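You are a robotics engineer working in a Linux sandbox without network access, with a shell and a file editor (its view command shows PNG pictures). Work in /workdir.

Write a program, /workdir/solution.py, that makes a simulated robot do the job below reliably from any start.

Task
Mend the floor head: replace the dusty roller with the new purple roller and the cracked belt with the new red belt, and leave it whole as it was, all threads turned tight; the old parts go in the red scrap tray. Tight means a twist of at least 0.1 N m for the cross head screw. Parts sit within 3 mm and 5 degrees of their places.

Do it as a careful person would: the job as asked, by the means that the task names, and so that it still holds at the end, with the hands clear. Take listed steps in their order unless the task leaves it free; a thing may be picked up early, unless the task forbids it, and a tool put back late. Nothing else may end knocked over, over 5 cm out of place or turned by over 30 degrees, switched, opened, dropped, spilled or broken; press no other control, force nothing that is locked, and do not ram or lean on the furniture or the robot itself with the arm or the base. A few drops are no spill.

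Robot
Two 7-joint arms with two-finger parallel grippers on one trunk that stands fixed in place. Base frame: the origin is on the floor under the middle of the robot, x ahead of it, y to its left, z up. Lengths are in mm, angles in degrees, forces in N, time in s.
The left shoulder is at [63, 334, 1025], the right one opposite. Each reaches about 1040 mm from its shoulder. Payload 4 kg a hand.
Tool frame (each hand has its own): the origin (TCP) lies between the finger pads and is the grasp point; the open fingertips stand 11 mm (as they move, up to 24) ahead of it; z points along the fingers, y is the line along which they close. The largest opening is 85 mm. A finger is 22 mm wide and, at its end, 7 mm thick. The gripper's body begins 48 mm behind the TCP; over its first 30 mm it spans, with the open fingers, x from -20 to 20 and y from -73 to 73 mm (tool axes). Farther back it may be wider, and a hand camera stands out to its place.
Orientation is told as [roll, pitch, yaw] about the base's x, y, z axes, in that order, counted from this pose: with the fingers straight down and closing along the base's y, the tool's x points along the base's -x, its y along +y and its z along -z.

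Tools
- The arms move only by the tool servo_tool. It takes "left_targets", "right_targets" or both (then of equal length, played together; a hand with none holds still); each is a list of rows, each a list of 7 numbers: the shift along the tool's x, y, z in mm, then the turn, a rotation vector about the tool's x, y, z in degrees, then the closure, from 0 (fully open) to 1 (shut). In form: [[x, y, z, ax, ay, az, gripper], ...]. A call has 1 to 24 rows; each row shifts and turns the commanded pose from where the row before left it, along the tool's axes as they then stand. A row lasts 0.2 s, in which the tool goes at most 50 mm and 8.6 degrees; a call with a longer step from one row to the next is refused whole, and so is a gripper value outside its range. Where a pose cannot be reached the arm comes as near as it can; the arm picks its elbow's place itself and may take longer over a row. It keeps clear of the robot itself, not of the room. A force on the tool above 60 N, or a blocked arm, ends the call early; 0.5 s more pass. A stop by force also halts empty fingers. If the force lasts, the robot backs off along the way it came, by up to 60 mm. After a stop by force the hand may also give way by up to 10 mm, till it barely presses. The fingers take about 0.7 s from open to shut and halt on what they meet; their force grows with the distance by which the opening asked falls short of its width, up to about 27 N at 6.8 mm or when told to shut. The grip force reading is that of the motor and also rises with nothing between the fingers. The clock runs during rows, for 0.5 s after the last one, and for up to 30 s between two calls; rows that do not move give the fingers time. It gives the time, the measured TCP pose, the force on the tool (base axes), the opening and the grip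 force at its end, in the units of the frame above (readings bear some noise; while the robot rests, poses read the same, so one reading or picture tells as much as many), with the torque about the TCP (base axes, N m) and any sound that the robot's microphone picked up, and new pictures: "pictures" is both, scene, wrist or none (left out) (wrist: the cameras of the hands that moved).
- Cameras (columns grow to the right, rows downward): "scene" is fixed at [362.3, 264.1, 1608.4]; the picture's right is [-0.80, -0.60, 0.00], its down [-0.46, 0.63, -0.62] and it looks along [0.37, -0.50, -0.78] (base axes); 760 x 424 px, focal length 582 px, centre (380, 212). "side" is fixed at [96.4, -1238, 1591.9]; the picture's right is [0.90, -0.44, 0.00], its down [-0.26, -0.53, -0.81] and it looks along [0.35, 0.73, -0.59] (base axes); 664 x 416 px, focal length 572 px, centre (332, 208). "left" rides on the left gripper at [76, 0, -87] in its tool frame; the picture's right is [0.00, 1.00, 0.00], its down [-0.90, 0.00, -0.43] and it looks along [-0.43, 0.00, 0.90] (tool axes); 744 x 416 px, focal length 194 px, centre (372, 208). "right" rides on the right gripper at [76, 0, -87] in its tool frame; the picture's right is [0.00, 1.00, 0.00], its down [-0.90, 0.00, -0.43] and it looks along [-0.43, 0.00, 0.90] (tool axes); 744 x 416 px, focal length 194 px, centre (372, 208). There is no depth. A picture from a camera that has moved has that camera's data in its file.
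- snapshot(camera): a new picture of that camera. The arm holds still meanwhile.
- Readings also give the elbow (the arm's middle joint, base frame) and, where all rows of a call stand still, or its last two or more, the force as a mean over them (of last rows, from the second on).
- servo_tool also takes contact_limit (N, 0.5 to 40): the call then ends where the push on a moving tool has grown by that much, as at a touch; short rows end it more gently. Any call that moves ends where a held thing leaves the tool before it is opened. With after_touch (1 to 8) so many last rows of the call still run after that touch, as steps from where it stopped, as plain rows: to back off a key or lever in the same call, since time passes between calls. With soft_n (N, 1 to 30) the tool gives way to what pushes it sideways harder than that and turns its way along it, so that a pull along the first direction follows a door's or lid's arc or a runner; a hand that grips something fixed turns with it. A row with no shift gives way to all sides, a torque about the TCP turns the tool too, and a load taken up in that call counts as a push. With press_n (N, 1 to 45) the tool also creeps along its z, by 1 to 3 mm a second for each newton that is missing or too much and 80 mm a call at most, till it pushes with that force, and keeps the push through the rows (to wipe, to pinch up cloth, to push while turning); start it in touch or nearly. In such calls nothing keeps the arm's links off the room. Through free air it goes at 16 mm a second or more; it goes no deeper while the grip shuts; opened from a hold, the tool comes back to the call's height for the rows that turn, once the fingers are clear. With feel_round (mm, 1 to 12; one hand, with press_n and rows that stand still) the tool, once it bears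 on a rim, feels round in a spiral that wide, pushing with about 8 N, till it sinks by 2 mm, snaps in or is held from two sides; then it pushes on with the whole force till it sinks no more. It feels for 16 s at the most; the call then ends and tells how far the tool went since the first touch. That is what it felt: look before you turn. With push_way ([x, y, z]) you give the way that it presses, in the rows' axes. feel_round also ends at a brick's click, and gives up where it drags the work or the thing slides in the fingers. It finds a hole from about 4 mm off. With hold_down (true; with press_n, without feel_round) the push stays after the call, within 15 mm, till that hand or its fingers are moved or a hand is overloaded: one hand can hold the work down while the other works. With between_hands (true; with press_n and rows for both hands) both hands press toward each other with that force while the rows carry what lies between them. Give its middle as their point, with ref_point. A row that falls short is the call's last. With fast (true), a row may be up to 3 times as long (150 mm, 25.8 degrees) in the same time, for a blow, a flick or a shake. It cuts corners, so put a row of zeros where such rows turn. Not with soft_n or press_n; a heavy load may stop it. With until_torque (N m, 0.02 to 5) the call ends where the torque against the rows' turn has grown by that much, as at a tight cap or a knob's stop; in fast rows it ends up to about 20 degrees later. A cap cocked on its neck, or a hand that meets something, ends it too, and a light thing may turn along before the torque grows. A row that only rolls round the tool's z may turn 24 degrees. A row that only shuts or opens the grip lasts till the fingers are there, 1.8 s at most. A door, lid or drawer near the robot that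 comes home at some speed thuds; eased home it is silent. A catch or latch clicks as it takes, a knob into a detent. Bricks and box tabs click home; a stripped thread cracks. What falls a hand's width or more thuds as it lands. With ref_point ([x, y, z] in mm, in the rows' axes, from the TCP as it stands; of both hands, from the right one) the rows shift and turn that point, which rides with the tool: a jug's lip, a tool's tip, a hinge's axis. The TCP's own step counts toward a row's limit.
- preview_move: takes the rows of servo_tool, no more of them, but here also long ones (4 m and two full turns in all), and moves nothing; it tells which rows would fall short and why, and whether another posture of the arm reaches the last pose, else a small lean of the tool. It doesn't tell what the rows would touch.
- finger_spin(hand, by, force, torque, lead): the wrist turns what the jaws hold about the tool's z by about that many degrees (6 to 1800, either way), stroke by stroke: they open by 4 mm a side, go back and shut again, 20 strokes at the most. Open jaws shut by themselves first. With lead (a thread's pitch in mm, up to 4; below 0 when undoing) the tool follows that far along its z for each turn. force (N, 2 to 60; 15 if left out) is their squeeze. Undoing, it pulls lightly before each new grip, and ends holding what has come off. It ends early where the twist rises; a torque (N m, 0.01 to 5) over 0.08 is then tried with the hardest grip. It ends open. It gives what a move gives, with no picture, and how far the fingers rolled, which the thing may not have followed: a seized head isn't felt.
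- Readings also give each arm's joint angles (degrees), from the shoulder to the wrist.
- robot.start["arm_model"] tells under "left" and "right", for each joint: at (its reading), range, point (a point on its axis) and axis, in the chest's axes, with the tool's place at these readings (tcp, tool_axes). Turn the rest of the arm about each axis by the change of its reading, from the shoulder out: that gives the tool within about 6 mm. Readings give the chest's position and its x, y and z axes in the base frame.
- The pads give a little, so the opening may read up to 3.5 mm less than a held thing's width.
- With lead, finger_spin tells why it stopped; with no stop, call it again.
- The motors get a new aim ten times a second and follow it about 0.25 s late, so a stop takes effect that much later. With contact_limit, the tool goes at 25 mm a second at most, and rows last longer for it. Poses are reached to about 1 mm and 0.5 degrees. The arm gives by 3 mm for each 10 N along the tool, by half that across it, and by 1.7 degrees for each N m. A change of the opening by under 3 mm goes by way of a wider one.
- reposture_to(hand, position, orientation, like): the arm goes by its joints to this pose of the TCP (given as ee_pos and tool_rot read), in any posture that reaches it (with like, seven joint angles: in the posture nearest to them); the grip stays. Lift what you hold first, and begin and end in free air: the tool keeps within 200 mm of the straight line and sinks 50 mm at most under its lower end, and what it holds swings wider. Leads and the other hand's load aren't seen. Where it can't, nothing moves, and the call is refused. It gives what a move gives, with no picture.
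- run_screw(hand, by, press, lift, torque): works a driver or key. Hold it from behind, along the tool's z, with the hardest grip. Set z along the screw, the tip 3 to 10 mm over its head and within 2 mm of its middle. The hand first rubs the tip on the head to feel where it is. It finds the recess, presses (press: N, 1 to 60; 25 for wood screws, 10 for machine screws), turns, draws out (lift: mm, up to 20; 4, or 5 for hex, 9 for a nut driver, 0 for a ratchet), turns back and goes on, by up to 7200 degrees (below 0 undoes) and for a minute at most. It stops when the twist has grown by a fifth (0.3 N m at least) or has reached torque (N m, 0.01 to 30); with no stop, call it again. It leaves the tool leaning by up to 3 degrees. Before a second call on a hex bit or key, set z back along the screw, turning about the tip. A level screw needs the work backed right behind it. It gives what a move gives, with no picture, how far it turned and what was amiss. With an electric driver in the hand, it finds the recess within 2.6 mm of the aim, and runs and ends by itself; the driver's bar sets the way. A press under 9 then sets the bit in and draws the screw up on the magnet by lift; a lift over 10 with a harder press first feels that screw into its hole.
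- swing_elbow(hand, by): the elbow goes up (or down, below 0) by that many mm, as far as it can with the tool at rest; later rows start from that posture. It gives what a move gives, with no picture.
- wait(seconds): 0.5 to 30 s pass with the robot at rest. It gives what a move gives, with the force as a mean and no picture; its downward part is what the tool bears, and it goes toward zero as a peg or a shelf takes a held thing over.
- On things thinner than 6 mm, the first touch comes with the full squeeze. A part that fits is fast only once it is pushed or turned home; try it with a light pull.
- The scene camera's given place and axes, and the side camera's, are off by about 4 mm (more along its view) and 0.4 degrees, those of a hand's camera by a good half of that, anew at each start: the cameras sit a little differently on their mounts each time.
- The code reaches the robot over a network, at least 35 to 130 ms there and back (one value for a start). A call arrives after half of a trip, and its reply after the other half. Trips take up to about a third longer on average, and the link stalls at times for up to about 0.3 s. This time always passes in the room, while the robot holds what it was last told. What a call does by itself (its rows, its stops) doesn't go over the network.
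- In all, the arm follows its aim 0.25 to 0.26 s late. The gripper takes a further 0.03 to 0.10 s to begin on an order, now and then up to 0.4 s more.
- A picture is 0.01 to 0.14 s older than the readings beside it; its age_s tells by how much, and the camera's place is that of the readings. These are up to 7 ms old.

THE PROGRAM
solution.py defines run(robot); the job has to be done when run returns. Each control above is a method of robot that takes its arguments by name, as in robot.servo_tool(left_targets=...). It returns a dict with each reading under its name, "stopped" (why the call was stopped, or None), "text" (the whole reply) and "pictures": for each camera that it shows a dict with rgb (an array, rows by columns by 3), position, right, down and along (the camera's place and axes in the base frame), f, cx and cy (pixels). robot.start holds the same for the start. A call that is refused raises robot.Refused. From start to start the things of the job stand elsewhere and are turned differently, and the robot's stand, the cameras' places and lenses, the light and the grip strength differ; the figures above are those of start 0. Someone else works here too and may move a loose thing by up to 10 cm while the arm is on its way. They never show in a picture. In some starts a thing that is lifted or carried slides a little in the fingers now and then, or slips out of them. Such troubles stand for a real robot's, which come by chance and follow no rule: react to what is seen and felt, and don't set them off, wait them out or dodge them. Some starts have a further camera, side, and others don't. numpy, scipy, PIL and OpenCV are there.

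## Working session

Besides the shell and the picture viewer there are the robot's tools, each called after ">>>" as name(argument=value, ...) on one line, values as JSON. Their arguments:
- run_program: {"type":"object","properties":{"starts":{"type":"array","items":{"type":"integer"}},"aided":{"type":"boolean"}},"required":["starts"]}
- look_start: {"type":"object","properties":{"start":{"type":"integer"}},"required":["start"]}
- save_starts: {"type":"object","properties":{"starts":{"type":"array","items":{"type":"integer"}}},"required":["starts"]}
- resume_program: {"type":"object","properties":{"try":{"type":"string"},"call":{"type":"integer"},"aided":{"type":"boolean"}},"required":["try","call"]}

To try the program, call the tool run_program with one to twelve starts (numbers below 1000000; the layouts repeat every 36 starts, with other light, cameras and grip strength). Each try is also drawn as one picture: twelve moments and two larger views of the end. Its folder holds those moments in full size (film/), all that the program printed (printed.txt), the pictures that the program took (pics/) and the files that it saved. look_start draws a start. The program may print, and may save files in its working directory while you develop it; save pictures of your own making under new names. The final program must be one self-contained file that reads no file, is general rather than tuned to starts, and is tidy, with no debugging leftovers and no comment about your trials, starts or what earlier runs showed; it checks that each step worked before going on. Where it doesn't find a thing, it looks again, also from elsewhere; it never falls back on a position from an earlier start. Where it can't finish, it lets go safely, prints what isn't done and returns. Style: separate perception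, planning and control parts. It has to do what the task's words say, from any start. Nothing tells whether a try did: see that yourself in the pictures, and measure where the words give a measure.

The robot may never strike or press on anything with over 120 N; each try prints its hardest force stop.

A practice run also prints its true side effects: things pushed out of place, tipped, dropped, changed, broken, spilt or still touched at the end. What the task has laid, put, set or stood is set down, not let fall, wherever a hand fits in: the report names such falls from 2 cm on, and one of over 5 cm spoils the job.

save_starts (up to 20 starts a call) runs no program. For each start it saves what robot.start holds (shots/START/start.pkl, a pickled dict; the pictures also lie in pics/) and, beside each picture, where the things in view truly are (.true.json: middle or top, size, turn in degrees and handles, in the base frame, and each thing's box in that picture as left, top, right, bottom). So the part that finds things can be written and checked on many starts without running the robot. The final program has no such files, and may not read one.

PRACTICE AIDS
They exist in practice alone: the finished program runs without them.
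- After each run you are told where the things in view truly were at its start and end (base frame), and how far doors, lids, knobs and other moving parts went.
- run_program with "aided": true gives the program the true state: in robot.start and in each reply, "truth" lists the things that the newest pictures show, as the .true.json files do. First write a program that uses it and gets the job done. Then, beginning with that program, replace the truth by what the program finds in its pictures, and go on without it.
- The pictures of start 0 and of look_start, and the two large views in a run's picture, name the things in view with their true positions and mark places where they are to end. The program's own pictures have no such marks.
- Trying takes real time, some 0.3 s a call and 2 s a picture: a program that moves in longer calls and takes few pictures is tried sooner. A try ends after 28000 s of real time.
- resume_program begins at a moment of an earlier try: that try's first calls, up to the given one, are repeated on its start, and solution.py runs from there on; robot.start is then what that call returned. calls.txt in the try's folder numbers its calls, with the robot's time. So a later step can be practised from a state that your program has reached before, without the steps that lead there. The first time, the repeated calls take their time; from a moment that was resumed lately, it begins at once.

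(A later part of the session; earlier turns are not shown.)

```bash
cd /workdir; cat src/f_job.py
```

```text
# ======================================================================================
# Handling: looking, picking up and setting down
# ======================================================================================

REST = {"left": shift(430, 400, 1050) @ turn(z=90) @ DOWN, "right": shift(500, -480, 1050) @ turn(z=20) @ DOWN}
REST_JOINTS = {"left": [8, 12, 4, 92, -1, 76, 87], "right": [10, 25, 45, 80, -18, 82, -125]}
SURVEYS = [[shift(x, y, 1010) @ turn(y=-6) @ turn(z=yaw) @ DOWN for x, y, yaw in stops] for stops in (
    ((640, -500, 5), (640, -280, 10), (620, -70, 20)),
    ((560, -30, 30), (700, -200, 20), (700, -420, 10), (560, -620, 5)))]
# Yaw, lean about x, lean about y and distance of the views that tie each camera to its hand.
CALIBRATION = {
    "right": ((10, 0, 0, 165), (90, 0, -28, 185), (180, -25, 0, 180), (180, 30, 0, 180), (270, 0, 0, 175)),
    "left": ((0, -20, -30, 200), (90, -35, 0, 180), (180, 0, -25, 190), (240, -25, -25, 205))}
MEETING = shift(-50, 180, 110)
STAGES = {"left": shift(-70, 235, 140), "right": shift(0, 136, 140)}
WAY_TO_TRAY = ((-70, -270), (10, -150), (-80, -50), (10, 60), (-70, 150))
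HOVER = 40.0
PLATE_LIFT = 11.0
ATTEMPTS = 7
TIGHT = 0.16
SCREW_SEARCH = ((0, 0), (0, 0), (1.3, 0), (-1.3, 0), (0, 1.2), (0, -1.2))
STAND_SEARCH = ((0, 0), (2, 0), (-2, 0), (0, 2), (0, -2), (4, 0), (-4, 0))
ROLLER_WIGGLES = ((1.0, 0), (1.5, 2), (1.5, -4), (2.0, 4), (2.5, -6), (2.5, 6))


class Handler:
    """The two hands at the bench."""

    def __init__(self, robot):
        self.link = Link(robot)
        self.left, self.right = Hand(self.link, "left"), Hand(self.link, "right")
        self.bench = None
        self.earlier_views = []

    def look(self, hand, at=None):
        """Take a picture with a hand's camera; at is a held thing that is meant to show in it."""
        blockers = []
        for each in (self.left, self.right):
            boxes = hand_boxes(each.width)[:10 if each is hand else None]
            if each.load and each.load.kind is not at:
                boxes += moved(each.load.kind.solids, each.load.grip)
            blockers += [Box(solid.pose, solid.half + 1.5) for solid in moved(boxes, each.pose)]
        return View(self.link.ask("snapshot", camera=hand.side)["pictures"][hand.side], hand, blockers)

    def travel(self, hand, goal):
        gently = {"pace": 25, "swing": 6} if hand.load else {}
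        hand.move(*self.bench.route(hand.side, hand.aim, goal, hand.body()), **gently)

    def can_travel(self, hand, goal, *further):
        """Whether a hand gets to a goal and on through further poses, with some turn of the wrist to spare."""
        route = [*self.bench.route(hand.side, hand.aim, goal, hand.body()), *further]
        return hand.reaches(*route, route[-1] @ turn(z=10), route[-1] @ turn(z=-10))

    def withdraw(self, hand):
        """Take a hand to its rest, and its arm back into the usual posture if the wrist has flipped over."""
        with suppress(FellShort):
            self.travel(hand, REST[hand.side])
        if np.abs(hand.reading("joint angles") - REST_JOINTS[hand.side]).max() > 70:
            hand.reposture(REST[hand.side], REST_JOINTS[hand.side])

    def survey(self, stops):
        views = []
        for stop in stops:
            self.right.move(raised("right", self.right.aim, stop[2, 3]), stop,
                            opening=None if self.right.load else FULL_OPENING)
            views.append(self.look(self.right))
        return views

    def look_down_on(self, points):
        hand, views = self.right, []
        for point in points:
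            self.travel(hand, self.bench.vantage(point, hand.body() + hand_boxes(FULL_OPENING)))
            hand.spread(FULL_OPENING)
            views.append(self.look(hand))
        return views

    def look_at(self, pose, all_round=False):
        """Look at a place from two sides, or from four."""
        asides = [(0, y, 0) for y in sorted((-55, 55), key=lambda y: abs(pose[1, 3] + y - self.right.aim[1, 3]))]
        if all_round:
            asides = [(0, 80, 0), (-80, 0, 0), (0, -80, 0), (110, 0, 0)]
        return self.look_down_on(place(pose) + asides)

    def look_for_changes(self):
        """Take the pictures of the way to the tray once more."""
        hand, views = self.right, []
        for earlier in self.earlier_views:
            self.travel(hand, earlier.tool)
            hand.spread(FULL_OPENING)
            views.append(self.look(hand))
            views[-1].compare(earlier, self.bench.table + HEAD_HEIGHT / 2)
        return views

    def spot(self, kind, views):
        """Note where the views show a thing; tell whether they do."""
        bench = self.bench
        found = locate(views, kind, bench.table, bench.screens(kind), bench.pose(kind), kind.name in bench.fallen)
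        if found is not None:
            self.bench.note(kind, found)
        return found is not None

    def find(self, kind):
        """Look for a thing where it was last seen, then over the whole bench, then from elsewhere."""
        def look_closely():
            views = self.look_at(self.bench.pose(kind), all_round=kind is BELT or kind.name in self.bench.fallen)
            if kind is BELT:
                self.bench.map_table(views, place(self.bench.pose(kind)), 90)
            return self.spot(kind, views)

        last = self.bench.pose(kind)
        if kind.colour == "changed":
            seen = self.spot(kind, self.look_for_changes())
        else:
            seen = last is not None and look_closely() or any(self.spot(kind, self.survey(stops)) for stops in SURVEYS)
            if seen and (last is None or apart(last, self.bench.pose(kind))[0] > 80):
                look_closely()
        if not seen:
            raise Setback(f"the {kind.name} is not to be seen")
        return self.bench.pose(kind)

    def has_moved(self, kind):
        """Whether the right hand, now that it has come near, sees a thing no longer where it was."""
        bench = self.bench
        return not still_there(self.look(self.right), kind, bench.pose(kind), bench.table, bench.solids(kind))

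    def take(self, kind, grasps):
        """Shut the right hand on a thing that was just found."""
        hand, pose = self.right, self.bench.pose(kind)
        for grasp in self.bench.ranked(kind, pose, grasps(pose))[:60]:
            target = pose @ grasp.tool
            start, *way_in = (eased("right", target @ shift(z=-back)) for back in (75, 45, 28, 0))
            if hand.reaches(start, target):
                break
        else:
            raise Setback(f"the {kind.name} is out of reach")
        hand.spread(grasp.opening)
        self.travel(hand, start)
        if kind.name not in self.bench.fallen and self.has_moved(kind):
            raise Setback(f"the {kind.name} is no longer where it was")
        if hand.home_in(*way_in, pace=5, touch=3):
            short = apart(hand.pose, target)[0]
            hand.move(hand.aim @ shift(z=-1), settle=0)
            if short > (12 if kind is PLATE else 9):
                self.bench.failed_grasps.append(target)
                raise Setback(f"something is in the way of the {kind.name}")
        self.bench.failed_grasps.append(target)
        hand.grip(kind, pose, grasp.width)
        self.bench.failed_grasps.pop()
        x, _, z = place(inv(target) @ hand.pose)
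        hand.load_pose = hand.pose @ inv(grasp.tool @ canted(-grasp.cant) @ shift(x, 0, z))
        self.bench.forget(kind)

    def lift(self, hand, height):
        start = hand.aim
        if hand.shove(z=height, pace=4, touch=12):
            name = hand.load.kind.name
            hand.move(start, pace=3, touch=15)
            self.let_go(hand)
            raise Stuck(f"the {name} is stuck")

    def gauge(self, holder, watcher=None):
        """Measure how a hand's load sits in its fingers."""
        kind = holder.load.kind
        found = in_fingers(self.look(watcher or holder, kind), holder)
        if found.share < 0.35:
            raise Setback(f"the {kind.name} does not sit right in the fingers")
        holder.load_pose = found.pose

    def let_go(self, hand, gap=14, back=45):
        """Open the fingers and draw them back from their load."""
        self.bench.note(hand.load.kind, hand.load_pose)
        hand.release(hand.width + gap)
        hand.move(eased(hand.side, hand.aim @ shift(z=-back)), pace=12)

    def set_down_here(self, hand):
        hand.shove(z=self.bench.table - hand.pose[2, 3], pace=2.5, touch=2)
        self.let_go(hand)

    def set_down(self, pose, gap, insist):
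        """Lower the right hand's load till it stands and let go; tell whether there was a clear place under it."""
        hand, target, kind = self.right, self.right.holding_at(pose), self.right.load.kind
        self.travel(hand, shift(z=HOVER) @ target)
        touched = hand.move(shift(z=-10 - 30 * insist) @ target, pace=3, touch=2)
        as_planned = abs(hand.pose[2, 3] - target[2, 3]) < 15
        if not (touched and (as_planned or insist)):
            hand.shove(z=30)
            return False
        self.let_go(hand, gap)
        if not as_planned:
            self.bench.fallen.add(kind.name)
        return True

    def within_reach(self, poses):
        """Those of the first few poses to which the right hand can bring its load."""
        hand = self.right
        return (pose for pose in itertools.islice(poses, 40) if self.can_travel(hand, hand.holding_at(pose)))

    def set_down_at_one_of(self, poses, gap=14):
        """If the load touches down out of turn at a second place too, it only sits askew in the fingers."""
        refused = []
        elsewhere = (pose for pose in poses if all(np.hypot(*apart(pose, other)) > 50 for other in refused))
        for pose in self.within_reach(elsewhere):
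            if self.set_down(pose, gap, insist=bool(refused)):
                return
            refused.append(pose)
        raise Setback(f"there is no room for the {self.right.load.kind.name}")

    def park(self):
        """Leave the right hand's load on the table, after a look at what lies there. The plate stays on the head."""
        kind, grip, _ = self.right.load
        if kind is PLATE:
            self.set_down_here(self.right)
            return
        for other in self.bench.beside_head():
            self.spot(other, self.look_at(self.bench.pose(other)))
        self.set_down_at_one_of(self.bench.parking(kind, grip))

    def pick_up(self, kind, grasps, height):
        """Find a thing and lift it with the right hand, unless that holds it already."""
        if not self.right.load:
            self.find(kind)
            self.take(kind, grasps)
            self.lift(self.right, height)

    def recover(self):
        """After a setback: note what was lost and free empty hands."""
        self.link.act("wait", seconds=1)
        for hand in (self.left, self.right):
            if hand.lost_load:
                self.bench.note_fall(hand.load.kind, hand.load_pose)
                hand.load = None
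            if not hand.load and apart(hand.aim, REST[hand.side])[0] > 20:
                hand.release(hand.width + 8 * (hand.closure == 1))
                with suppress(Setback):
                    hand.move(eased(hand.side, hand.aim @ shift(z=-50)), pace=5, touch=15)
        if not self.left.load and self.bench:
            self.withdraw(self.left)


# ======================================================================================
# The job
# ======================================================================================

class Job(Handler):
    """The steps of the repair. Each one can be begun anew after a setback."""

    def __init__(self, robot):
        super().__init__(robot)
        self.driver_home = None
        self.driving_in = False
        self.tight = [True] * len(SCREW_HEADS)
        self.old_roller_places = itertools.cycle((ROLLER_SEAT, ROLLER_PERCH))

    def calibrate(self, hand, head, views=()):
        """Look at the head from several sides and fit it together with the camera's mount."""
        views, focus = list(views), apply(head, (-5, 68, 4))
        for yaw, lean_x, lean_y, reach in CALIBRATION[hand.side]:
            tool = (shift(*focus) @ turn(lean_x, lean_y) @ turn(z=yaw) @ DOWN
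                    @ shift(*-CAMERA_ON_HAND) @ shift(z=-reach))
            if not overreach(hand.side, tool):
                self.travel(hand, tool)
                views.append(self.look(hand))
        found = fit(views, HEAD, head, (20, 20, 20, 0, 0, 5), calibrate=True)
        if found.share < 0.6:
            raise Setback("the pictures of the floor head do not agree")
        return found.pose

    def size_up(self):
        """Find the head and the things about it, and tie both cameras to it."""
        for hand in (self.left, self.right):
            hand.reposture(REST[hand.side], REST_JOINTS[hand.side])
        views = []
        for stops in SURVEYS:
            views += self.survey(stops)
            found = search(views, HEAD, range(610, 860, 25))
            if convincing(found):
                break
        else:
            raise Setback("the floor head is not to be seen")
        self.bench = Bench(found.pose)
        self.spot(DRIVER, views)
        self.bench = Bench(self.calibrate(self.right, found.pose, views))
        self.bench.map_table(views, place(self.bench.head), np.inf)
        self.bench.note(PLATE, self.bench.head @ PLATE_SEAT)
        self.bench.note(COVER, self.bench.head @ COVER_SEAT)
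        for kind in (DRIVER, TRAY, ROLLER, BELT):
            self.spot(kind, views)
        if self.bench.pose(DRIVER) is None:
            self.find(DRIVER)
        self.bench.fixtures += moved([DRIVER_STAND], self.bench.pose(DRIVER))
        self.withdraw(self.right)
        fix = shift(*(place(self.bench.head) - place(self.calibrate(self.left, self.bench.head))))
        self.left.base_fix, self.left.aim = fix @ self.left.base_fix, fix @ self.left.aim
        self.withdraw(self.left)

    def make_room(self):
        """Lay the new belt aside if it lies where the sole plate is to rest."""
        if not self.right.load:
            self.find(BELT)
            if not self.bench.plate_would_bar_belt():
                return
            self.take(BELT, belt_grasps)
            self.lift(self.right, 45)
        self.park()

    # ---- screws

    def take_driver(self):
        if not self.right.load:
            self.find(DRIVER)
            self.take(DRIVER, driver_grasps)
            if self.driver_home is None:
                self.driver_home = self.right.load_pose
            self.lift(self.right, 90)

    def driver_at(self, point):
        """The tool pose that holds the driver upright with its tip at a point of the head's frame."""
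        return self.right.holding_at(self.bench.head @ shift(*(point - DRIVER_TIP)))

    def gauge_driver(self):
        """Measure how the driver sits in the fingers, again if it has swung; its bit shows best over the cover."""
< truncated lines 322-517 >
...left hand raises it by its pulley for the right one."""
        left, right, head, pose = self.left, self.right, self.bench.head, self.bench.pose(kind)
        if not self.bench.in_channel(pose):
            self.take(kind, roller_grasps)
            return
        end = max(apply(inv(head) @ pose, ROLLER_MIDDLE + [(0, -105, 0), (0, 105, 0)]), key=lambda point: point[1])
        pulley, lifted = (head @ shift(*point) @ turn(x=-35) @ turn(z=90) @ DOWN @ shift(z=-16)
                          for point in (end, (-38, end[1] - 4, 34)))
        middle = head @ shift(-38.5, 13, 7) @ turn(x=14)
        hold = middle @ turn(z=90) @ DOWN @ shift(z=-18)
        right.spread(45)
        self.travel(right, shift(y=-40) @ hold @ shift(z=-80))
        left.spread(42)
        self.travel(left, pulley @ shift(z=-60))
        left.home_in(pulley @ shift(z=-30), pulley, pace=4, touch=5)
        left.grip(kind, pose, 31)
        try:
            if left.move(shift(z=12) @ left.aim, lifted, pace=3, touch=25):
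                raise Setback(f"the {kind.name} is jammed")
            right.move(hold @ shift(z=-60))
            right.home_in(hold @ shift(z=-30), hold, pace=4, touch=5)
            right.grip(kind, middle @ shift(y=end[1] - 131), ROLLER_WIDTH)
            self.bench.forget(kind)
        except Setback:
            right.move(hold @ shift(z=-60), opening=45)
            left.move(pulley, pace=3, touch=10)
            raise
        finally:
            left.release(45)
        left.move(left.aim @ shift(z=-70), pace=15)
        self.withdraw(left)

    def scrap_roller(self):
        """A roller that has fallen back into the head hardly shows as a change; the fingers feel for its pulley."""
        if not self.right.load:
            if OLD_ROLLER.name not in self.bench.fallen:
                self.eye_way_to_tray()
            if not (OLD_ROLLER.name in self.bench.fallen and self.spot(OLD_ROLLER, self.look_for_changes())):
                self.bench.note(OLD_ROLLER, self.bench.head @ next(self.old_roller_places))
            if self.bench.in_tray(OLD_ROLLER):
                return
            self.take_roller(OLD_ROLLER)
            self.lift(self.right, 50)
        self.scrap(-18)

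    # ---- putting together

    def off_seat(self, kind, seat):
        """How a part is seen to sit, as its pose in the frame of its place."""
        target = self.bench.head @ seat
        others = [solid for other, pose in self.bench.things.values()
                  if other.name not in (kind.name, ROLLER.name, BELT.name) for solid in moved(other.solids, pose)]
        found = fit(self.look_at(target), kind, target, (5, 5, 0, 0, 0, 3), others)
        note("seated", kind.name, place(inv(target) @ found.pose), rotvec(inv(target) @ found.pose), found[1:], _tru(kind))
        if not convincing(found):
            raise Setback(f"the {kind.name} is not to be seen in its place")
        return inv(target) @ found.pose

    def press_home(self, kind, seat, spots):
        """Press on spots of a part with shut fingers and check that they lie as low as they should."""
        hand, target = self.right, self.bench.head @ seat
        hand.spread(0)
        for force in (5, 15):
            heights = []
            for spot in spots:
                top = target @ shift(*spot) @ turn(z=90) @ DOWN @ shift(z=-FINGERTIP)
                hand.move(shift(z=40) @ top)
                hand.move(shift(z=-8) @ top, pace=4, touch=force)
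                heights.append(hand.pose[2, 3] - top[2, 3])
                hand.move(shift(z=40) @ top, settle=0)
            note("press heights", kind.name, np.array(heights))
            if max(np.abs(heights)) < 2.5:
                return
        raise Setback(f"the {kind.name} is not down in its place")

    def fetch_roller(self):
        """Get the new roller into the right hand with its square ends level; each new grip lessens its roll."""
        hand = self.right
        for _ in range(4):
            if not hand.load:
                self.find(ROLLER)
                self.take_roller(ROLLER)
                self.lift(hand, 45)
            self.gauge(hand)
            level, roll = unrolled(DOWN @ hand.load.grip)
            hand.load_pose = hand.pose @ DOWN @ level @ turn(y=np.clip(roll, -20, 20))
            if fit_for_slots(hand.load.grip):
                return
            self.park()
        raise Setback("the new roller does not sit right in the fingers")

    def fit_roller(self):
        """Wiggle the roller's ends into their slots till the fingers meet the housing; it slides down from there."""
        hand, seat = self.right, self.bench.head @ ROLLER_SEAT

        def sunk():
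            return hand.load_pose[2, 3] < seat[2, 3] + 24.5

        self.fetch_roller()
        self.travel(hand, hand.holding_at(shift(z=60) @ seat))
        self.fetch_roller()
        hand.move(hand.holding_at(shift(z=50) @ seat), pace=8, swing=3)
        hand.home_in(*(hand.holding_at(seat @ shift(0, 0.3, height)) for height in (42, 34, 16)), pace=2, touch=1.5)
        for radius, roll in ROLLER_WIGGLES:
            if not sunk():
                height = hand.load_pose[2, 3] - seat[2, 3]
                ring = [seat @ shift(radius * np.cos(angle), radius * np.sin(angle), height) @ turn(y=roll)
                        for angle in np.radians(range(0, 400, 40))]
                hand.push((0, 0, -1), 2.5, hand.path(tuple(map(hand.holding_at, ring)), 5, 5), soft_n=3)
                note("roller wiggle", place(inv(seat) @ hand.load_pose))
        hand.press(4, 8, soft_n=1)
        note("roller", place(inv(seat) @ hand.load_pose))
        if not sunk():
            hand.shove(z=25, pace=5)
            raise Setback("the new roller's ends missed their slots")
        self.let_go(hand, gap=3.3)
        self.bench.fallen.add(ROLLER.name)
        self.press_home(ROLLER, ROLLER_SEAT, [(0, y, ROLLER_WIDTH / 2) for y in (-62, 62)])
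        self.bench.note(ROLLER, seat)

    def gauge_belt(self, holder):
        """A pinched belt shows its loop to its own hand's camera, one held by its faces only to the other hand's."""
        watcher, side = (self.left, 1) if holder is self.right else (self.right, -1)
        self.withdraw(watcher)
        self.travel(holder, self.bench.head @ STAGES[holder.side] @ turn(z=180) @ DOWN)
        if holder.pinching:
            self.gauge(holder)
            return
        watcher.spread(40)
        self.travel(watcher, shift(*place(holder.load_pose)) @ attitude(self.bench.head) @ shift(50, 83 * side, -25)
                    @ turn(x=-55 * side) @ DOWN)
        self.gauge(holder, watcher)
        self.withdraw(watcher)

    def pass_belt(self, giver, taker, tools):
        """The taker shuts on the belt's faces in one of some tool poses, told in the belt's frame."""
        belt, giving_hand = giver.load_pose, moved(hand_boxes(giver.width + 12), giver.pose)
        for tool in self.bench.meetings([belt @ tool for tool in tools], giving_hand):
            if self.can_travel(taker, tool @ shift(z=-90), tool):
                break
        else:
            raise Setback("the hands cannot meet to pass the new belt")
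        taker.spread(28)
        self.travel(taker, tool @ shift(z=-90))
        taker.move(tool @ shift(z=-45))
        if taker.home_in(tool, pace=5, touch=3):
            raise Setback("the fingers ran into the new belt")
        taker.grip(BELT, belt, BELT_WIDTH)
        giver.release(giver.width + 12)
        giver.move(giver.aim @ shift(z=-30), giver.aim @ shift(z=-130), pace=20)

    def hand_belt_over(self):
        """The left hand takes the belt by the end that sticks out of the right hand."""
        grip = self.right.load.grip
        holds = belt_end_holds(1 if apply(inv(grip), (0, 0, 20))[0] < -5 else -1)
        yaw = 270 - heading(DOWN @ grip @ holds[0], axis=2)
        self.travel(self.right, self.bench.head @ MEETING @ turn(x=45) @ turn(z=yaw) @ DOWN)
        self.pass_belt(self.right, self.left, holds)

    def take_belt_back(self):
        """The right hand takes the belt by its middle, as it must to push it onto the pulleys."""
        left = self.left
        self.gauge_belt(left)
        yaw = 90 if left.load.grip[2, 0] < 0 else -90
        offer = left.holding_at(self.bench.head @ MEETING @ shift(y=30) @ turn(x=55) @ turn(z=yaw))
        offers = (offer @ turn(z=roll) for roll in (0, -20, 20, -40, 40))
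        self.travel(left, next((tool for tool in offers if self.can_travel(left, tool)), offer))
        self.pass_belt(left, self.right, [shift(8, 0, -9.5) @ turn(z=180) @ DOWN @ shift(z=-FINGERTIP)])

    def fetch_belt(self, above):
        """Get the new belt into the right hand in a measured grip that suits the pulleys."""
        hand = self.right
        if not self.left.load:
            self.pick_up(BELT, belt_grasps, 45)
        for _ in range(3):
            if self.left.load:
                self.take_belt_back()
            self.gauge_belt(hand)
            if hand.load.grip[2, 2] > 0 and not hand.pinching:
                hand.load_pose = hand.load_pose @ turn(x=180)
            if fit_for_pulleys(hand.load.grip) and hand.reaches(hand.holding_at(above)):
                return
            self.hand_belt_over()
        raise Setback("the new belt does not sit right in the fingers")

    def nudge_belt_home(self):
        """Push on both ends of the belt with shut fingertips."""
        hand, seat = self.right, self.bench.head @ BELT_SEAT
        hand.spread(0)
        for x in (-51, 51):
            home = seat @ shift(x, BELT_WIDTH / 2) @ turn(x=-35) @ turn(z=180) @ DOWN @ shift(0, -7, -FINGERTIP)
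            beside = shift(*seat[:3, 1] * 14) @ home
            self.travel(hand, shift(z=45) @ beside)
            hand.home_in(beside, home, pace=3, touch=3)
            hand.move(beside, shift(z=45) @ beside, pace=8)

    def fit_belt(self):
        """Lower the belt beside its pulleys and push it sideways onto them."""
        hand, seat = self.right, self.bench.head @ BELT_SEAT
        above, outward = seat @ shift(0, 17, 45), seat[:3, 1]
        self.fetch_belt(above)
        self.travel(hand, hand.holding_at(above))
        hand.move(hand.holding_at(seat @ shift(y=17)), pace=4, touch=4)
        hand.home_in(*(hand.holding_at(seat @ shift(0, y, 1)) for y in (15, 12.5, 5)), pace=1.5, touch=2)
        hand.push(-outward, 4, [hand.aim] * 4, feel_round=4)
        note("belt", place(inv(seat) @ hand.load_pose), rotvec(inv(seat) @ hand.load_pose))
        out = (inv(seat) @ hand.load_pose)[1, 3]
        if out > 2.5:
            hand.shove(*outward * (17 - out), pace=3)
            hand.shove(z=45, pace=5)
            raise Setback("the new belt does not go onto its pulleys")
        self.bench.note(BELT, hand.load_pose)
        hand.release(13.5)
        hand.shove(*outward * 2)
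        hand.shove(z=50, pace=4)
        sits = self.off_seat(BELT, BELT_SEAT)
        if not in_place(sits):
            self.nudge_belt_home()
            sits = self.off_seat(BELT, BELT_SEAT)
        if not in_place(sits):
            raise Setback("the new belt is not in its place")

    def settle(self, seat, way_down, spots):
        """Let the held part find its place under a light, yielding push, and check that it has."""
        hand, target, kind = self.right, self.bench.head @ seat, self.right.load.kind
        self.gauge(hand)
        tools = [hand.holding_at(target @ shift(0, y, z)) for y, z in way_down]
        hand.move(tools[0], swing=3)
        hand.home_in(*tools[1:], pace=3, touch=3)
        hand.press(8, 10, soft_n=1)
        note("put", place(inv(target) @ hand.load_pose))
        if hand.load_pose[2, 3] > target[2, 3] + 6:
            hand.shove(z=tools[0][2, 3] - hand.pose[2, 3], pace=4)
            raise Setback(f"the {kind.name} did not go down into its place")
        self.let_go(hand)
        self.press_home(kind, seat, spots)
        if not in_place(self.off_seat(kind, seat)):
            raise Setback(f"the {kind.name} is not in its place")
        self.bench.note(kind, target)

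    def put_on_cover(self):
        self.fetch_cover(30)
        self.travel(self.right, self.right.holding_at(self.bench.head @ COVER_SEAT @ shift(0, 3.5, 60)))
        way_down = (3.5, 55), (3.5, 48), (3.5, 18), (0, 15), (0, 12), (0, -2)
        self.settle(COVER_SEAT, way_down, ((-50, 0, 2.5), (50, 0, 2.5)))

    def put_on_plate(self):
        self.carry_plate(PLATE_SEAT)
        self.settle(PLATE_SEAT, ((0, PLATE_LIFT), (0, 9), (0, 7), (0, -2)), ((0, -50, 5), (0, 50, 5)))

    def steps(self):
        return [
            ("find the floor head", self.size_up),
            ("make room behind it", self.make_room),
            ("undo the screws", lambda: self.turn_screws(inward=False)),
            ("take off the sole plate", self.take_off_plate),
            ("take off the belt cover", self.take_off_cover),
            ("scrap the cracked belt", self.scrap_belt),
            ("scrap the dusty roller", self.scrap_roller),
            ("fit the new roller", self.fit_roller),
            ("fit the new belt", self.fit_belt),
            ("put the belt cover back", self.put_on_cover),
            ("put the sole plate back", self.put_on_plate),
            ("tighten the screws", lambda: self.turn_screws(inward=True)),
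            ("put the screwdriver back", self.return_driver),
            ("take the hands clear", lambda: self.withdraw(self.right))]

    # ---- setbacks

    def lay_aside(self):
        """Put down what the right hand holds, so that it can be gripped afresh."""
        self.return_driver()
        if self.right.holds(PLATE, COVER, ROLLER, BELT):
            self.park()

    def attempt(self, step, attempts=ATTEMPTS):
        """Try a step till it works; if it never does, return the last setback."""
        trouble = None
        for count in range(attempts):
            try:
                if count:
                    self.recover()
                if count % 3 == 2:
                    self.lay_aside()
                step()
                return None
            except Setback as setback:
                trouble = setback
        return trouble

    def leave_off(self):
        """Empty both hands and take them clear."""
        if self.left.holds(BELT) and not self.right.load:
            self.take_belt_back()
        self.return_driver()
        if self.right.load:
            self.park()
        for hand in (self.left, self.right):
            if hand.load:
                self.set_down_here(hand)
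            self.withdraw(hand)


def run(robot):
    job = Job(robot)
    steps_left = job.steps()
    while steps_left:
        trouble = job.attempt(steps_left[0][1])
        if trouble:
            if job.bench:
                job.attempt(job.leave_off, attempts=2)
            print(f"Stopped because {trouble}. Not done: {'; '.join(name for name, _ in steps_left)}.")
            return
        steps_left.pop(0)
    print("The floor head is mended.")
```

```bash
cd /workdir; cat src/a_head.py src/e_control.py; cat ed.py mk.py h.py
```

```text
"""Mend the floor head: swap its roller and belt, close it and turn its screws tight.

Parts of this file: geometry, shapes of the things, perception, planning, control, the job.
Lengths are in mm, angles in degrees, forces in N. Poses are 4 x 4 matrices in the base frame.
"""
import functools
import itertools
from collections import namedtuple
from contextlib import suppress

import cv2
import numpy as np
from numpy.linalg import inv, norm
from scipy import ndimage
from scipy.spatial import cKDTree
from scipy.spatial.transform import Rotation


# ======================================================================================
# Geometry
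# ======================================================================================

def shift(x=0.0, y=0.0, z=0.0):
    pose = np.eye(4)
    pose[:3, 3] = x, y, z
    return pose


def turn(x=0.0, y=0.0, z=0.0):
    """The turn by a rotation vector."""
    pose = np.eye(4)
    pose[:3, :3] = cv2.Rodrigues(np.radians([float(x), float(y), float(z)]))[0]
    return pose


def nudge(six):
    return shift(*six[:3]) @ turn(*six[3:])


def place(pose):
    return pose[:3, 3].copy()


def attitude(pose):
    return shift(*-place(pose)) @ pose


def rotvec(pose):
    return Rotation.from_matrix(pose[:3, :3]).as_rotvec(degrees=True)


def heading(pose, axis=0):
    return np.degrees(np.arctan2(pose[1, axis], pose[0, axis]))


def apply(pose, points):
    return np.asarray(points, float) @ pose[:3, :3].T + pose[:3, 3]


def apart(a, b):
    """The distance and the angle between two poses."""
    return norm(place(a) - place(b)), norm(rotvec(inv(a) @ b))


DOWN = turn(y=180)
WRIST_SEAM = -25.0


def lean_and_yaw(pose):
    """Split a tool attitude into a level rotation vector and a yaw that never crosses the wrist's stop."""
    axis = np.cross([0, 0, -1], pose[:3, 2])
    lean = axis / max(norm(axis), 1e-9) * np.degrees(np.arctan2(norm(axis), -pose[2, 2]))
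    yaw = heading(turn(*-lean) @ attitude(pose) @ DOWN)
    return lean, (yaw - WRIST_SEAM) % 360 + WRIST_SEAM


def between(a, b, share):
    """The tool pose at a share of the way from a to b."""
    (lean_a, yaw_a), (lean_b, yaw_b) = lean_and_yaw(a), lean_and_yaw(b)
    return (shift(*(place(a) + share * (place(b) - place(a)))) @ turn(*(lean_a + share * (lean_b - lean_a)))
            @ turn(z=yaw_a + share * (yaw_b - yaw_a)) @ DOWN)


def steps(a, b, length, angle):
    """Tool poses from a (left out) to b, no more than a length and an angle apart."""
    (lean_a, yaw_a), (lean_b, yaw_b) = lean_and_yaw(a), lean_and_yaw(b)
    swing = norm(lean_b - lean_a) + abs(yaw_b - yaw_a)
    count = max(1, int(np.ceil(max(apart(a, b)[0] / length, swing / angle))))
    return [between(a, b, (i + 1) / count) for i in range(count)]


# ======================================================================================
# Control
# ======================================================================================

# grip is the held thing's pose in the tool frame.
Load = namedtuple("Load", "kind grip width")


class Setback(Exception):
    """A step did not work; it may be tried again."""


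class Stuck(Setback):
    """A gripped thing does not come away."""


class FellShort(Setback):
    """An arm has not got to a pose."""


class Link:
    """The robot with its newest readings."""

    def __init__(self, robot):
        self.robot = robot
        self.reply = robot.start

    def ask(self, control, **arguments):
        try:
            return getattr(self.robot, control)(**arguments)
        except self.robot.Refused as refusal:
            raise Setback(f"the robot refused a call ({refusal})") from None

    def act(self, control, **arguments):
        self.reply = self.ask(control, **arguments)
        return self.reply


class Hand:
    """One arm. Its rows are relative to the commanded pose, so that pose is tracked as the aim."""

    def __init__(self, link, side):
        self.link, self.side = link, side
        self.mount_fix, self.base_fix = np.eye(4), np.eye(4)
        self.aim = self.pose
        self.closure = 1 - min(self.width, FULL_OPENING) / FULL_OPENING
        self.load = None
        self.strained = False

    def reading(self, name):
        return np.array(self.link.reply[f"{self.side}_{name}"], float)

    @property
    def pose(self):
        roll, pitch, yaw = self.reading("tool_rot")
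        return self.base_fix @ shift(*self.reading("ee_pos")) @ turn(z=yaw) @ turn(y=pitch) @ turn(x=roll) @ DOWN

    @property
    def width(self):
        return max(float(self.reading("gripper_width")), 0.0)

    @property
    def load_pose(self):
        return self.pose @ self.load.grip

    @load_pose.setter
    def load_pose(self, pose):
        self.load = self.load._replace(grip=inv(self.pose) @ pose)

    @property
    def lost_load(self):
        return self.load is not None and self.width < 0.5 * self.load.width

    @property
    def pinching(self):
        """Whether the fingers hold a belt by the edge, with its loop facing the hand."""
        return self.holds(BELT) and abs(self.load.grip[2, 1]) > 0.7

    def holds(self, *kinds):
        return self.load is not None and any(self.load.kind is kind for kind in kinds)

    def body(self):
        """The hand and its load as boxes in the tool frame."""
        return hand_boxes(self.width) + (moved(self.load.kind.solids, self.load.grip) if self.load else [])

    def holding_at(self, pose):
        """The tool pose that brings the load to a pose."""
        return pose @ inv(self.load.grip)

    def rows(self, poses):
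        moves = [inv(a) @ b for a, b in zip([self.aim] + poses, poses)]
        return {f"{self.side}_targets": [[*map(float, place(move)), *map(float, rotvec(move)), float(self.closure)]
                                         for move in moves]}

    def path(self, targets, pace, swing):
        legs = [steps(a, b, pace, swing) for a, b in zip((self.aim,) + targets, targets) if max(apart(a, b)) > 0.01]
        return list(itertools.chain(*legs)) or [targets[-1]]

    def reaches(self, *targets):
        preview = self.link.ask("preview_move", **self.rows(self.path(targets, 250, 45)))
        return "every row is in reach" in preview["text"]

    def play(self, poses, **options):
        """Run up to 24 rows; tell whether they were ended early."""
        start = self.aim
        reply = self.link.act("servo_tool", **self.rows(poses), **options)
        stopped, text = bool(reply["stopped"]), reply["text"]
        if "on the row's line" in text:
            line = [pose for a, b in zip([start] + poses, poses) for pose in [a] + steps(a, b, 0.2, 0.2)]
            self.aim = min(line, key=lambda pose: np.hypot(*apart(pose, self.pose)))
        elif stopped or "out of reach" in text or "press_n" in options:
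            self.aim, self.strained = self.pose, "press_n" in options
        elif self.strained:
            self.aim, self.strained = self.pose, False
        else:
            self.aim = poses[-1]
        if self.load and ("left the tool" in text or self.lost_load):
            raise Setback(f"the {self.load.kind.name} slipped out of the fingers")
        if "out of reach" in text:
            raise FellShort(f"the {self.side} arm fell short of a pose")
        if stopped and not options:
            raise Setback(f"the {self.side} arm was stopped ({reply['stopped']})")
        return stopped

    def move(self, *targets, pace=40.0, swing=8.0, touch=None, opening=None, settle=2):
        """Go through poses at a pace in mm a row; with touch (N), stop at a contact and tell whether there was one."""
        if opening is not None:
            self.closure = 1 - opening / FULL_OPENING
        poses = self.path(targets, pace, swing)
        poses += [poses[-1]] * settle
        options = {"contact_limit": touch} if touch else {}
        return any(self.play(poses[i:i + 24], **options) for i in range(0, len(poses), 24))

    def shove(self, x=0.0, y=0.0, z=0.0, **options):
        """Move along the base's axes."""
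        return self.move(shift(x, y, z) @ self.aim, **options)

    def home_in(self, *targets, point=(0.0, 0.0, FINGERTIP), **options):
        """Go through poses one by one, each time taking out what a point of the tool has missed its place by."""
        for target in targets:
            self.aim = shift(*(apply(self.pose, point) - apply(self.aim, point))) @ self.aim
            if self.move(target, settle=1, **options):
                return True
        return False

    def push(self, way, force, poses, **options):
        """Keep up a push in a direction while going through poses."""
        return self.play(poses, press_n=force, push_way=[*map(float, self.aim[:3, :3].T @ way)], **options)

    def press(self, force, rows, swivel=0.0, **options):
        """Push down for some rows, each of which may turn the tool about the vertical."""
        poses = [shift(*place(self.aim)) @ turn(z=swivel * (row + 1)) @ attitude(self.aim) for row in range(rows)]
        return self.push((0, 0, -1), force, poses, **options)

    def reposture(self, pose, joints):
        """Go by the joints to an upright pose, in the posture nearest to some joint angles."""
        self.link.act("reposture_to", hand=self.side, position=[*map(float, place(pose))],
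                      orientation=[0.0, 0.0, float(heading(pose @ DOWN))], like=joints)
        self.aim = self.pose

    def grip(self, kind, pose, width):
        """Shut the fingers on a thing of a known width."""
        self.move(self.aim, opening=0, settle=1)
        if not -min(3.5, width / 2) < self.width - width < 3.5:
            raise Setback(f"the fingers missed the {kind.name}")
        self.load = Load(kind, inv(self.pose) @ pose, self.width)

    def spread(self, opening):
        """Set the opening of empty fingers."""
        if not self.load and abs(self.width - min(opening, FULL_OPENING)) > 1:
            self.move(self.aim, opening=min(opening, FULL_OPENING), settle=0)

    def release(self, opening):
        self.load = None
        self.spread(opening)


import glob
def rep(l,*pairs):
    p=glob.glob('/workdir/src/%s_*.py'%l)[0]; s=open(p).read()
    for a,b in zip(pairs[::2],pairs[1::2]):
        assert s.count(a)==1,(s.count(a),a); s=s.replace(a,b)
    open(p,'w').write(s)
def fn(l,name,text):
    import re
    p=glob.glob('/workdir/src/%s_*.py'%l)[0]; s=open(p).read()
    m=re.search(r'^( *)def %s\('%name,s,re.M); n=len(m.group(1))
    e=re.compile(r'\n+(?= {0,%d}[^\s])|\n+\Z'%n).search(s,m.end())
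    t=text.strip('\n'); s=s[:m.start()]+t+s[e.start():] if t else s[:m.start()]+s[e.end():]
    open(p,'w').write(s)
import sys,base64,pickle,glob,re,zlib,os
from dv import src
# mk.py last[:hook] tries [run:first:last[:hook]]...
a=(sys.argv[1]+':').split(':'); tries=int(sys.argv[2]); S=[]
for x in sys.argv[3:]:
    r,first,last,hook=(x+':').split(':')[:4]; d=glob.glob(f'runs/{r}')[0] if glob.glob(f'runs/{r}') else glob.glob(f'runs/{r}*')[0]; b=open(f'{d}/state{first}.pkl','rb').read(); n=pickle.loads(b)['n']
    t=float([l for l in open(d+'/calls.txt') if l.split()[0]==str(n)][0].split()[1])
    S.append((t,int(first),int(last),hook,base64.b64encode(zlib.compress(b)).decode())); print('resume',d[5:],'call',n,'t',t)
open('solution.py','w').write(src(*'abcdefx')+(open('h.py').read() if os.path.exists('h.py') else '')+f'\n_STATES={S!r}\n_END={a[0]};_HOOK={a[1]!r};_TRIES={tries}\n')
compile(open('solution.py').read(),'s','exec')

def fresh(job,S):
    for h in (job.left,job.right): h.aim=h.pose; h.closure=1-min(h.width,85)/85
    if job.driver_home is not None: job.bench.fixtures=moved(HEAD.solids,job.bench.head)+moved([DRIVER_STAND],job.driver_home)
    return S
def fcover(job,S):
    fresh(job,S); job.bench.fallen.add(COVER.name); return S

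def sinks(job,S):
    for o in ((0,0),(1,0),(0,-1),(-1,0),(0,1),(0,0),(-2,0),(-1,1),(-1,-1),(0,0),(-1,0),(0,0)):
        note('OFFSET',o,job.sink_driver(*o)); job.right.shove(z=job.driver_home[2,3]+85-job.right.load_pose[2,3],pace=8)
    job.return_driver()
```

```bash
cd /workdir; sed -n 318,518p src/f_job.py; grep -n "def driver_in_fingers" -A32 src/c_perception.py
```

```text
        return self.right.holding_at(self.bench.head @ shift(*(point - DRIVER_TIP)))

    def gauge_driver(self):
        """Measure how the driver sits in the fingers, again if it has swung; its bit shows best over the cover."""
        hand = self.right
        for _ in range(4):
            self.travel(hand, self.driver_at(apply(COVER_SEAT, (-62, -2.5, 22))))
            before, pose = hand.load_pose, driver_in_fingers(self.look(hand, DRIVER), hand.load_pose)
            if pose is None:
                raise Setback("the screwdriver's bit is not to be seen")
            hand.load_pose = pose
            if apart(before, pose)[1] < 3:
                return

    def push_way_bar(self):
        """The left fingertips push the bar's green end in while the right hand holds the driver out to them."""
        self.gauge_driver()
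        driver = self.bench.head @ shift(-65, 118, 216) @ turn(z=80)
        self.travel(self.right, self.right.holding_at(driver))
        bar = shift(*apply(self.right.load_pose, DRIVER_BAR)) @ attitude(driver)
        far, near, home = (bar @ shift(x=gap) @ turn(y=75) @ DOWN @ shift(z=-FINGERTIP) for gap in (130, 40, 5))
        self.left.move(far, near, opening=0)
        self.left.move(home, pace=2, touch=4, settle=0)
        self.driving_in = "click" in self.link.reply["text"]
        self.left.move(far, REST["left"])
        if not self.driving_in:
            raise Setback("the driver's way bar did not click over")

    def set_bit(self, point):
        """Lower the bit onto a screw's head."""
        self.gauge_driver()
        above, *way_down = (self.driver_at(point + (0, 0, height)) for height in (14, 8, 3, -9))
        self.travel(self.right, above)
        self.right.home_in(*way_down, point=apply(self.right.load.grip, DRIVER_TIP), pace=2, touch=2)

    def bit_height(self):
        """The height of the bit's tip over the top of a tight screw."""
        return apply(inv(self.bench.head) @ self.right.load_pose, DRIVER_TIP)[2] - SCREW_HEADS[0, 2]

    def undo_screw(self, point, again):
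        """Pressing runs the driver; a screw that comes out raises the bit. Tell whether the screw is loose."""
        self.set_bit(point)
        heights = []
        while len(heights) < 3 or heights[-1] - heights[-2] > 0.4:
            self.right.press(10, 7)
            heights.append(self.bit_height())
        note("heights", np.array(heights))
        return heights[-1] - min(heights) > 2 or again and heights[-1] > 0.6

    def tighten_screw(self, point):
        """Run the screw in till the twist rises, which a slow turn of the hand watches for. Tell whether it did."""
        self.set_bit(point + (0, 0, 5))
        heights = [self.bit_height()]
        for rows in (8, 8, 24, 12):
            twisted = self.right.press(10, rows, swivel=-0.2, until_torque=TIGHT)
            heights.append(self.bit_height())
            note("heights", np.array(heights), twisted)
            if twisted and heights[-1] < 0.5:
                return True
            if len(heights) > 2 and heights[-2] - heights[-1] < 0.5 and not twisted:
                break
        return False

    def turn_screws(self, inward):
        self.take_driver()
        if inward and not self.driving_in:
            self.push_way_bar()
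        for number, point in enumerate(SCREW_HEADS):
            for attempt, offset in enumerate(SCREW_SEARCH):
                if self.tight[number] != inward:
                    aim = point + (*offset, 0)
                    self.tight[number] = self.tighten_screw(aim) if inward else not self.undo_screw(aim, attempt > 0)
                    self.right.shove(z=24, pace=6)
            if self.tight[number] != inward:
                raise Setback("a screw does not turn")

    def sink_driver(self, x, y):
        """Lower the bit into the stand's hole, giving way wherever it binds; tell whether it went all the way in."""
        hand = self.right
        self.gauge_driver()
        target = hand.holding_at(self.driver_home @ shift(x, y))
        self.travel(hand, shift(z=85) @ target)
        hand.home_in(*(shift(z=height) @ target for height in (76, 69, 58, 46)),
                     point=apply(hand.load.grip, DRIVER_TIP), pace=3, touch=2)
        heights = [50, hand.pose[2, 3] - target[2, 3]]
        while 4 < heights[-1] < heights[-2] - 0.5:
            hand.move(shift(z=-2 - heights[-1]) @ hand.pose, pace=4, touch=2 * len(heights) + 1)
            heights.append(hand.pose[2, 3] - target[2, 3])
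        note("sink", np.array(heights))
        return heights[-1] < 10

    def return_driver(self):
        hand = self.right
        if not hand.holds(DRIVER):
            return
        for offset in STAND_SEARCH:
            if self.sink_driver(*offset):
                self.let_go(hand, gap=30, back=70)
                self.withdraw(hand)
                return
            hand.shove(z=self.driver_home[2, 3] + 85 - hand.load_pose[2, 3], pace=8)
        raise Setback("the screwdriver does not go into its stand")

    # ---- taking apart

    def carry_plate(self, goal):
        """Bring the plate over a place. Its screws ride loose in it, so it is kept level and just clear of the head."""
        hand, head = self.right, self.bench.head
        if not hand.load:
            self.find(PLATE)
            self.take(PLATE, plate_grasps)
            hand.load_pose = shift(z=hand.pose[2, 3] - PLATE_HOLD - hand.load_pose[2, 3]) @ hand.load_pose
        self.lift(hand, head[2, 3] + PLATE_LIFT - hand.load_pose[2, 3])
        way = (head @ shift(z=PLATE_LIFT - stop[2, 3]) @ stop for stop in (shift(10, -18) @ PLATE_SEAT, goal))
        if hand.move(*map(hand.holding_at, way), pace=5, touch=4):
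            self.park()
            raise Setback("the sole plate caught on something")

    def take_off_plate(self):
        """Rest the plate on the back of the head. If it does not come away, the screws are undone once more."""
        if any(self.tight):
            self.turn_screws(inward=False)
        self.return_driver()
        try:
            self.carry_plate(PLATE_REST)
        except Stuck:
            self.tight = [True] * len(SCREW_HEADS)
            raise
        self.park()

    def fetch_cover(self, height):
        """Lift the cover by its handle. One that has fallen over is first stood up, a turn at a time."""
        for _ in range(4):
            self.pick_up(COVER, cover_grasps, height)
            if self.right.load.grip[2, 2] < -0.8:
                return
            self.park()
            if self.bench.pose(COVER)[2, 2] < 0.8:
                self.bench.fallen.add(COVER.name)
        raise Setback("the belt cover does not stand up")

    def take_off_cover(self):
        self.fetch_cover(55)
        self.park()

    def eye_way_to_tray(self):
        """See where the tray is, and keep the pictures: an old part that falls on the way will show against them."""
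        self.earlier_views = self.look_down_on(apply(self.bench.head, [(x, y, 0) for x, y in WAY_TO_TRAY]))
        if not self.spot(TRAY, self.earlier_views[:2]):
            self.find(TRAY)

    def scrap(self, aside):
        """Lay the right hand's load in the tray, after a last look from above it."""
        hand, (kind, grip, _) = self.right, self.right.load

        def places():
            return self.bench.tray_places(kind, grip, aside, hand.load_pose)

        for pose in itertools.islice(self.within_reach(places()), 1):
            self.travel(hand, shift(z=HOVER) @ hand.holding_at(pose))
        if self.has_moved(TRAY):
            note("TRAY MOVED")
            self.find(TRAY)
        self.set_down_at_one_of(places(), gap=7)
        if kind.name in self.bench.fallen:
            raise Setback(f"the {kind.name} may not lie in the tray")

    def pull_off_belt(self):
        """Hook a fingertip into the narrow gap behind the old belt, pinch the belt and pull it off its pulleys."""
        hand, head = self.right, self.bench.head

        def fingertip_at(y, z, lean=0):
            return head @ shift(1, y, z) @ turn(x=-lean) @ shift(0, 8, FINGERTIP) @ turn(z=180) @ DOWN

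        hand.spread(16)
        self.travel(hand, fingertip_at(112, 35, 25))
        hand.home_in(fingertip_at(112, 12, 25))
        hand.move(fingertip_at(112, -12, 25), pace=3, touch=4)
        hand.move(fingertip_at(116, -12, 25), fingertip_at(116, -12), pace=2, swing=3, touch=15)
        hand.move(fingertip_at(116, -33), pace=3, touch=15)
        hand.move(fingertip_at(114, -33), opening=0)
        hand.grip(OLD_BELT, head @ shift(y=3) @ BELT_SEAT, BELT_WIDTH)
        hand.move(fingertip_at(128, -33), pace=2, touch=15)

    def scrap_belt(self):
        hand = self.right
        if not hand.load:
            if OLD_BELT.name in self.bench.fallen:
                self.find(OLD_BELT)
                if self.bench.in_tray(OLD_BELT):
                    return
                self.take(OLD_BELT, belt_grasps)
            else:
                self.eye_way_to_tray()
                self.pull_off_belt()
            self.lift(hand, 50)
        self.scrap(26)

    def take_roller(self, kind):
        """No fingers fit beside a roller in the head: the left hand raises it by its pulley for the right one."""
        left, right, head, pose = self.left, self.right, self.bench.head, self.bench.pose(kind)
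339:def driver_in_fingers(view, last):
340-    """The held driver's pose, or None: its body tells how deep it sits in the fingers, its bit how it leans."""
341-    def refined(pose, depths):
342-        fits = (fit([view], DRIVER, pose @ shift(z=depth), (0.1, 0.5, 6, 0, 0, 0)) for depth in depths)
343-        return aimed_by_bit(view, max(fits, key=merit).pose)
344-
345-    for swing in (0, -4, 4, -8, 8, -12, 12, -16, 16):
346-        rough = refined(last @ turn(y=swing), (0, -6, 6, 12))
347-        if rough is not None:
348-            fine = refined(rough, (0,))
349-            return rough if fine is None else fine
350-    return None
351-
352-
353-def bare_table(views, points, blockers, before):
354-    """Which points on the table are free of wood, mats and the like in some view; unseen ones stay as before."""
355-    bare, seen = np.zeros((2, *before.shape), bool)
356-    for view in views:
357-        rgb = sample(view.rgb, view.project(points))
358-        tint = np.ptp(rgb, axis=2)
359-        plain = (tint < 0.25 * rgb.max(2)) | (rgb[..., 1] - rgb.min(2) < 0.25 * tint)
360-        shown = view.shows(points.reshape(-1, 3), blockers).reshape(before.shape)
361-        bare |= plain & shown
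362-        seen |= shown
363-    return ndimage.binary_opening(np.where(seen, bare, before))
364-
365-
```

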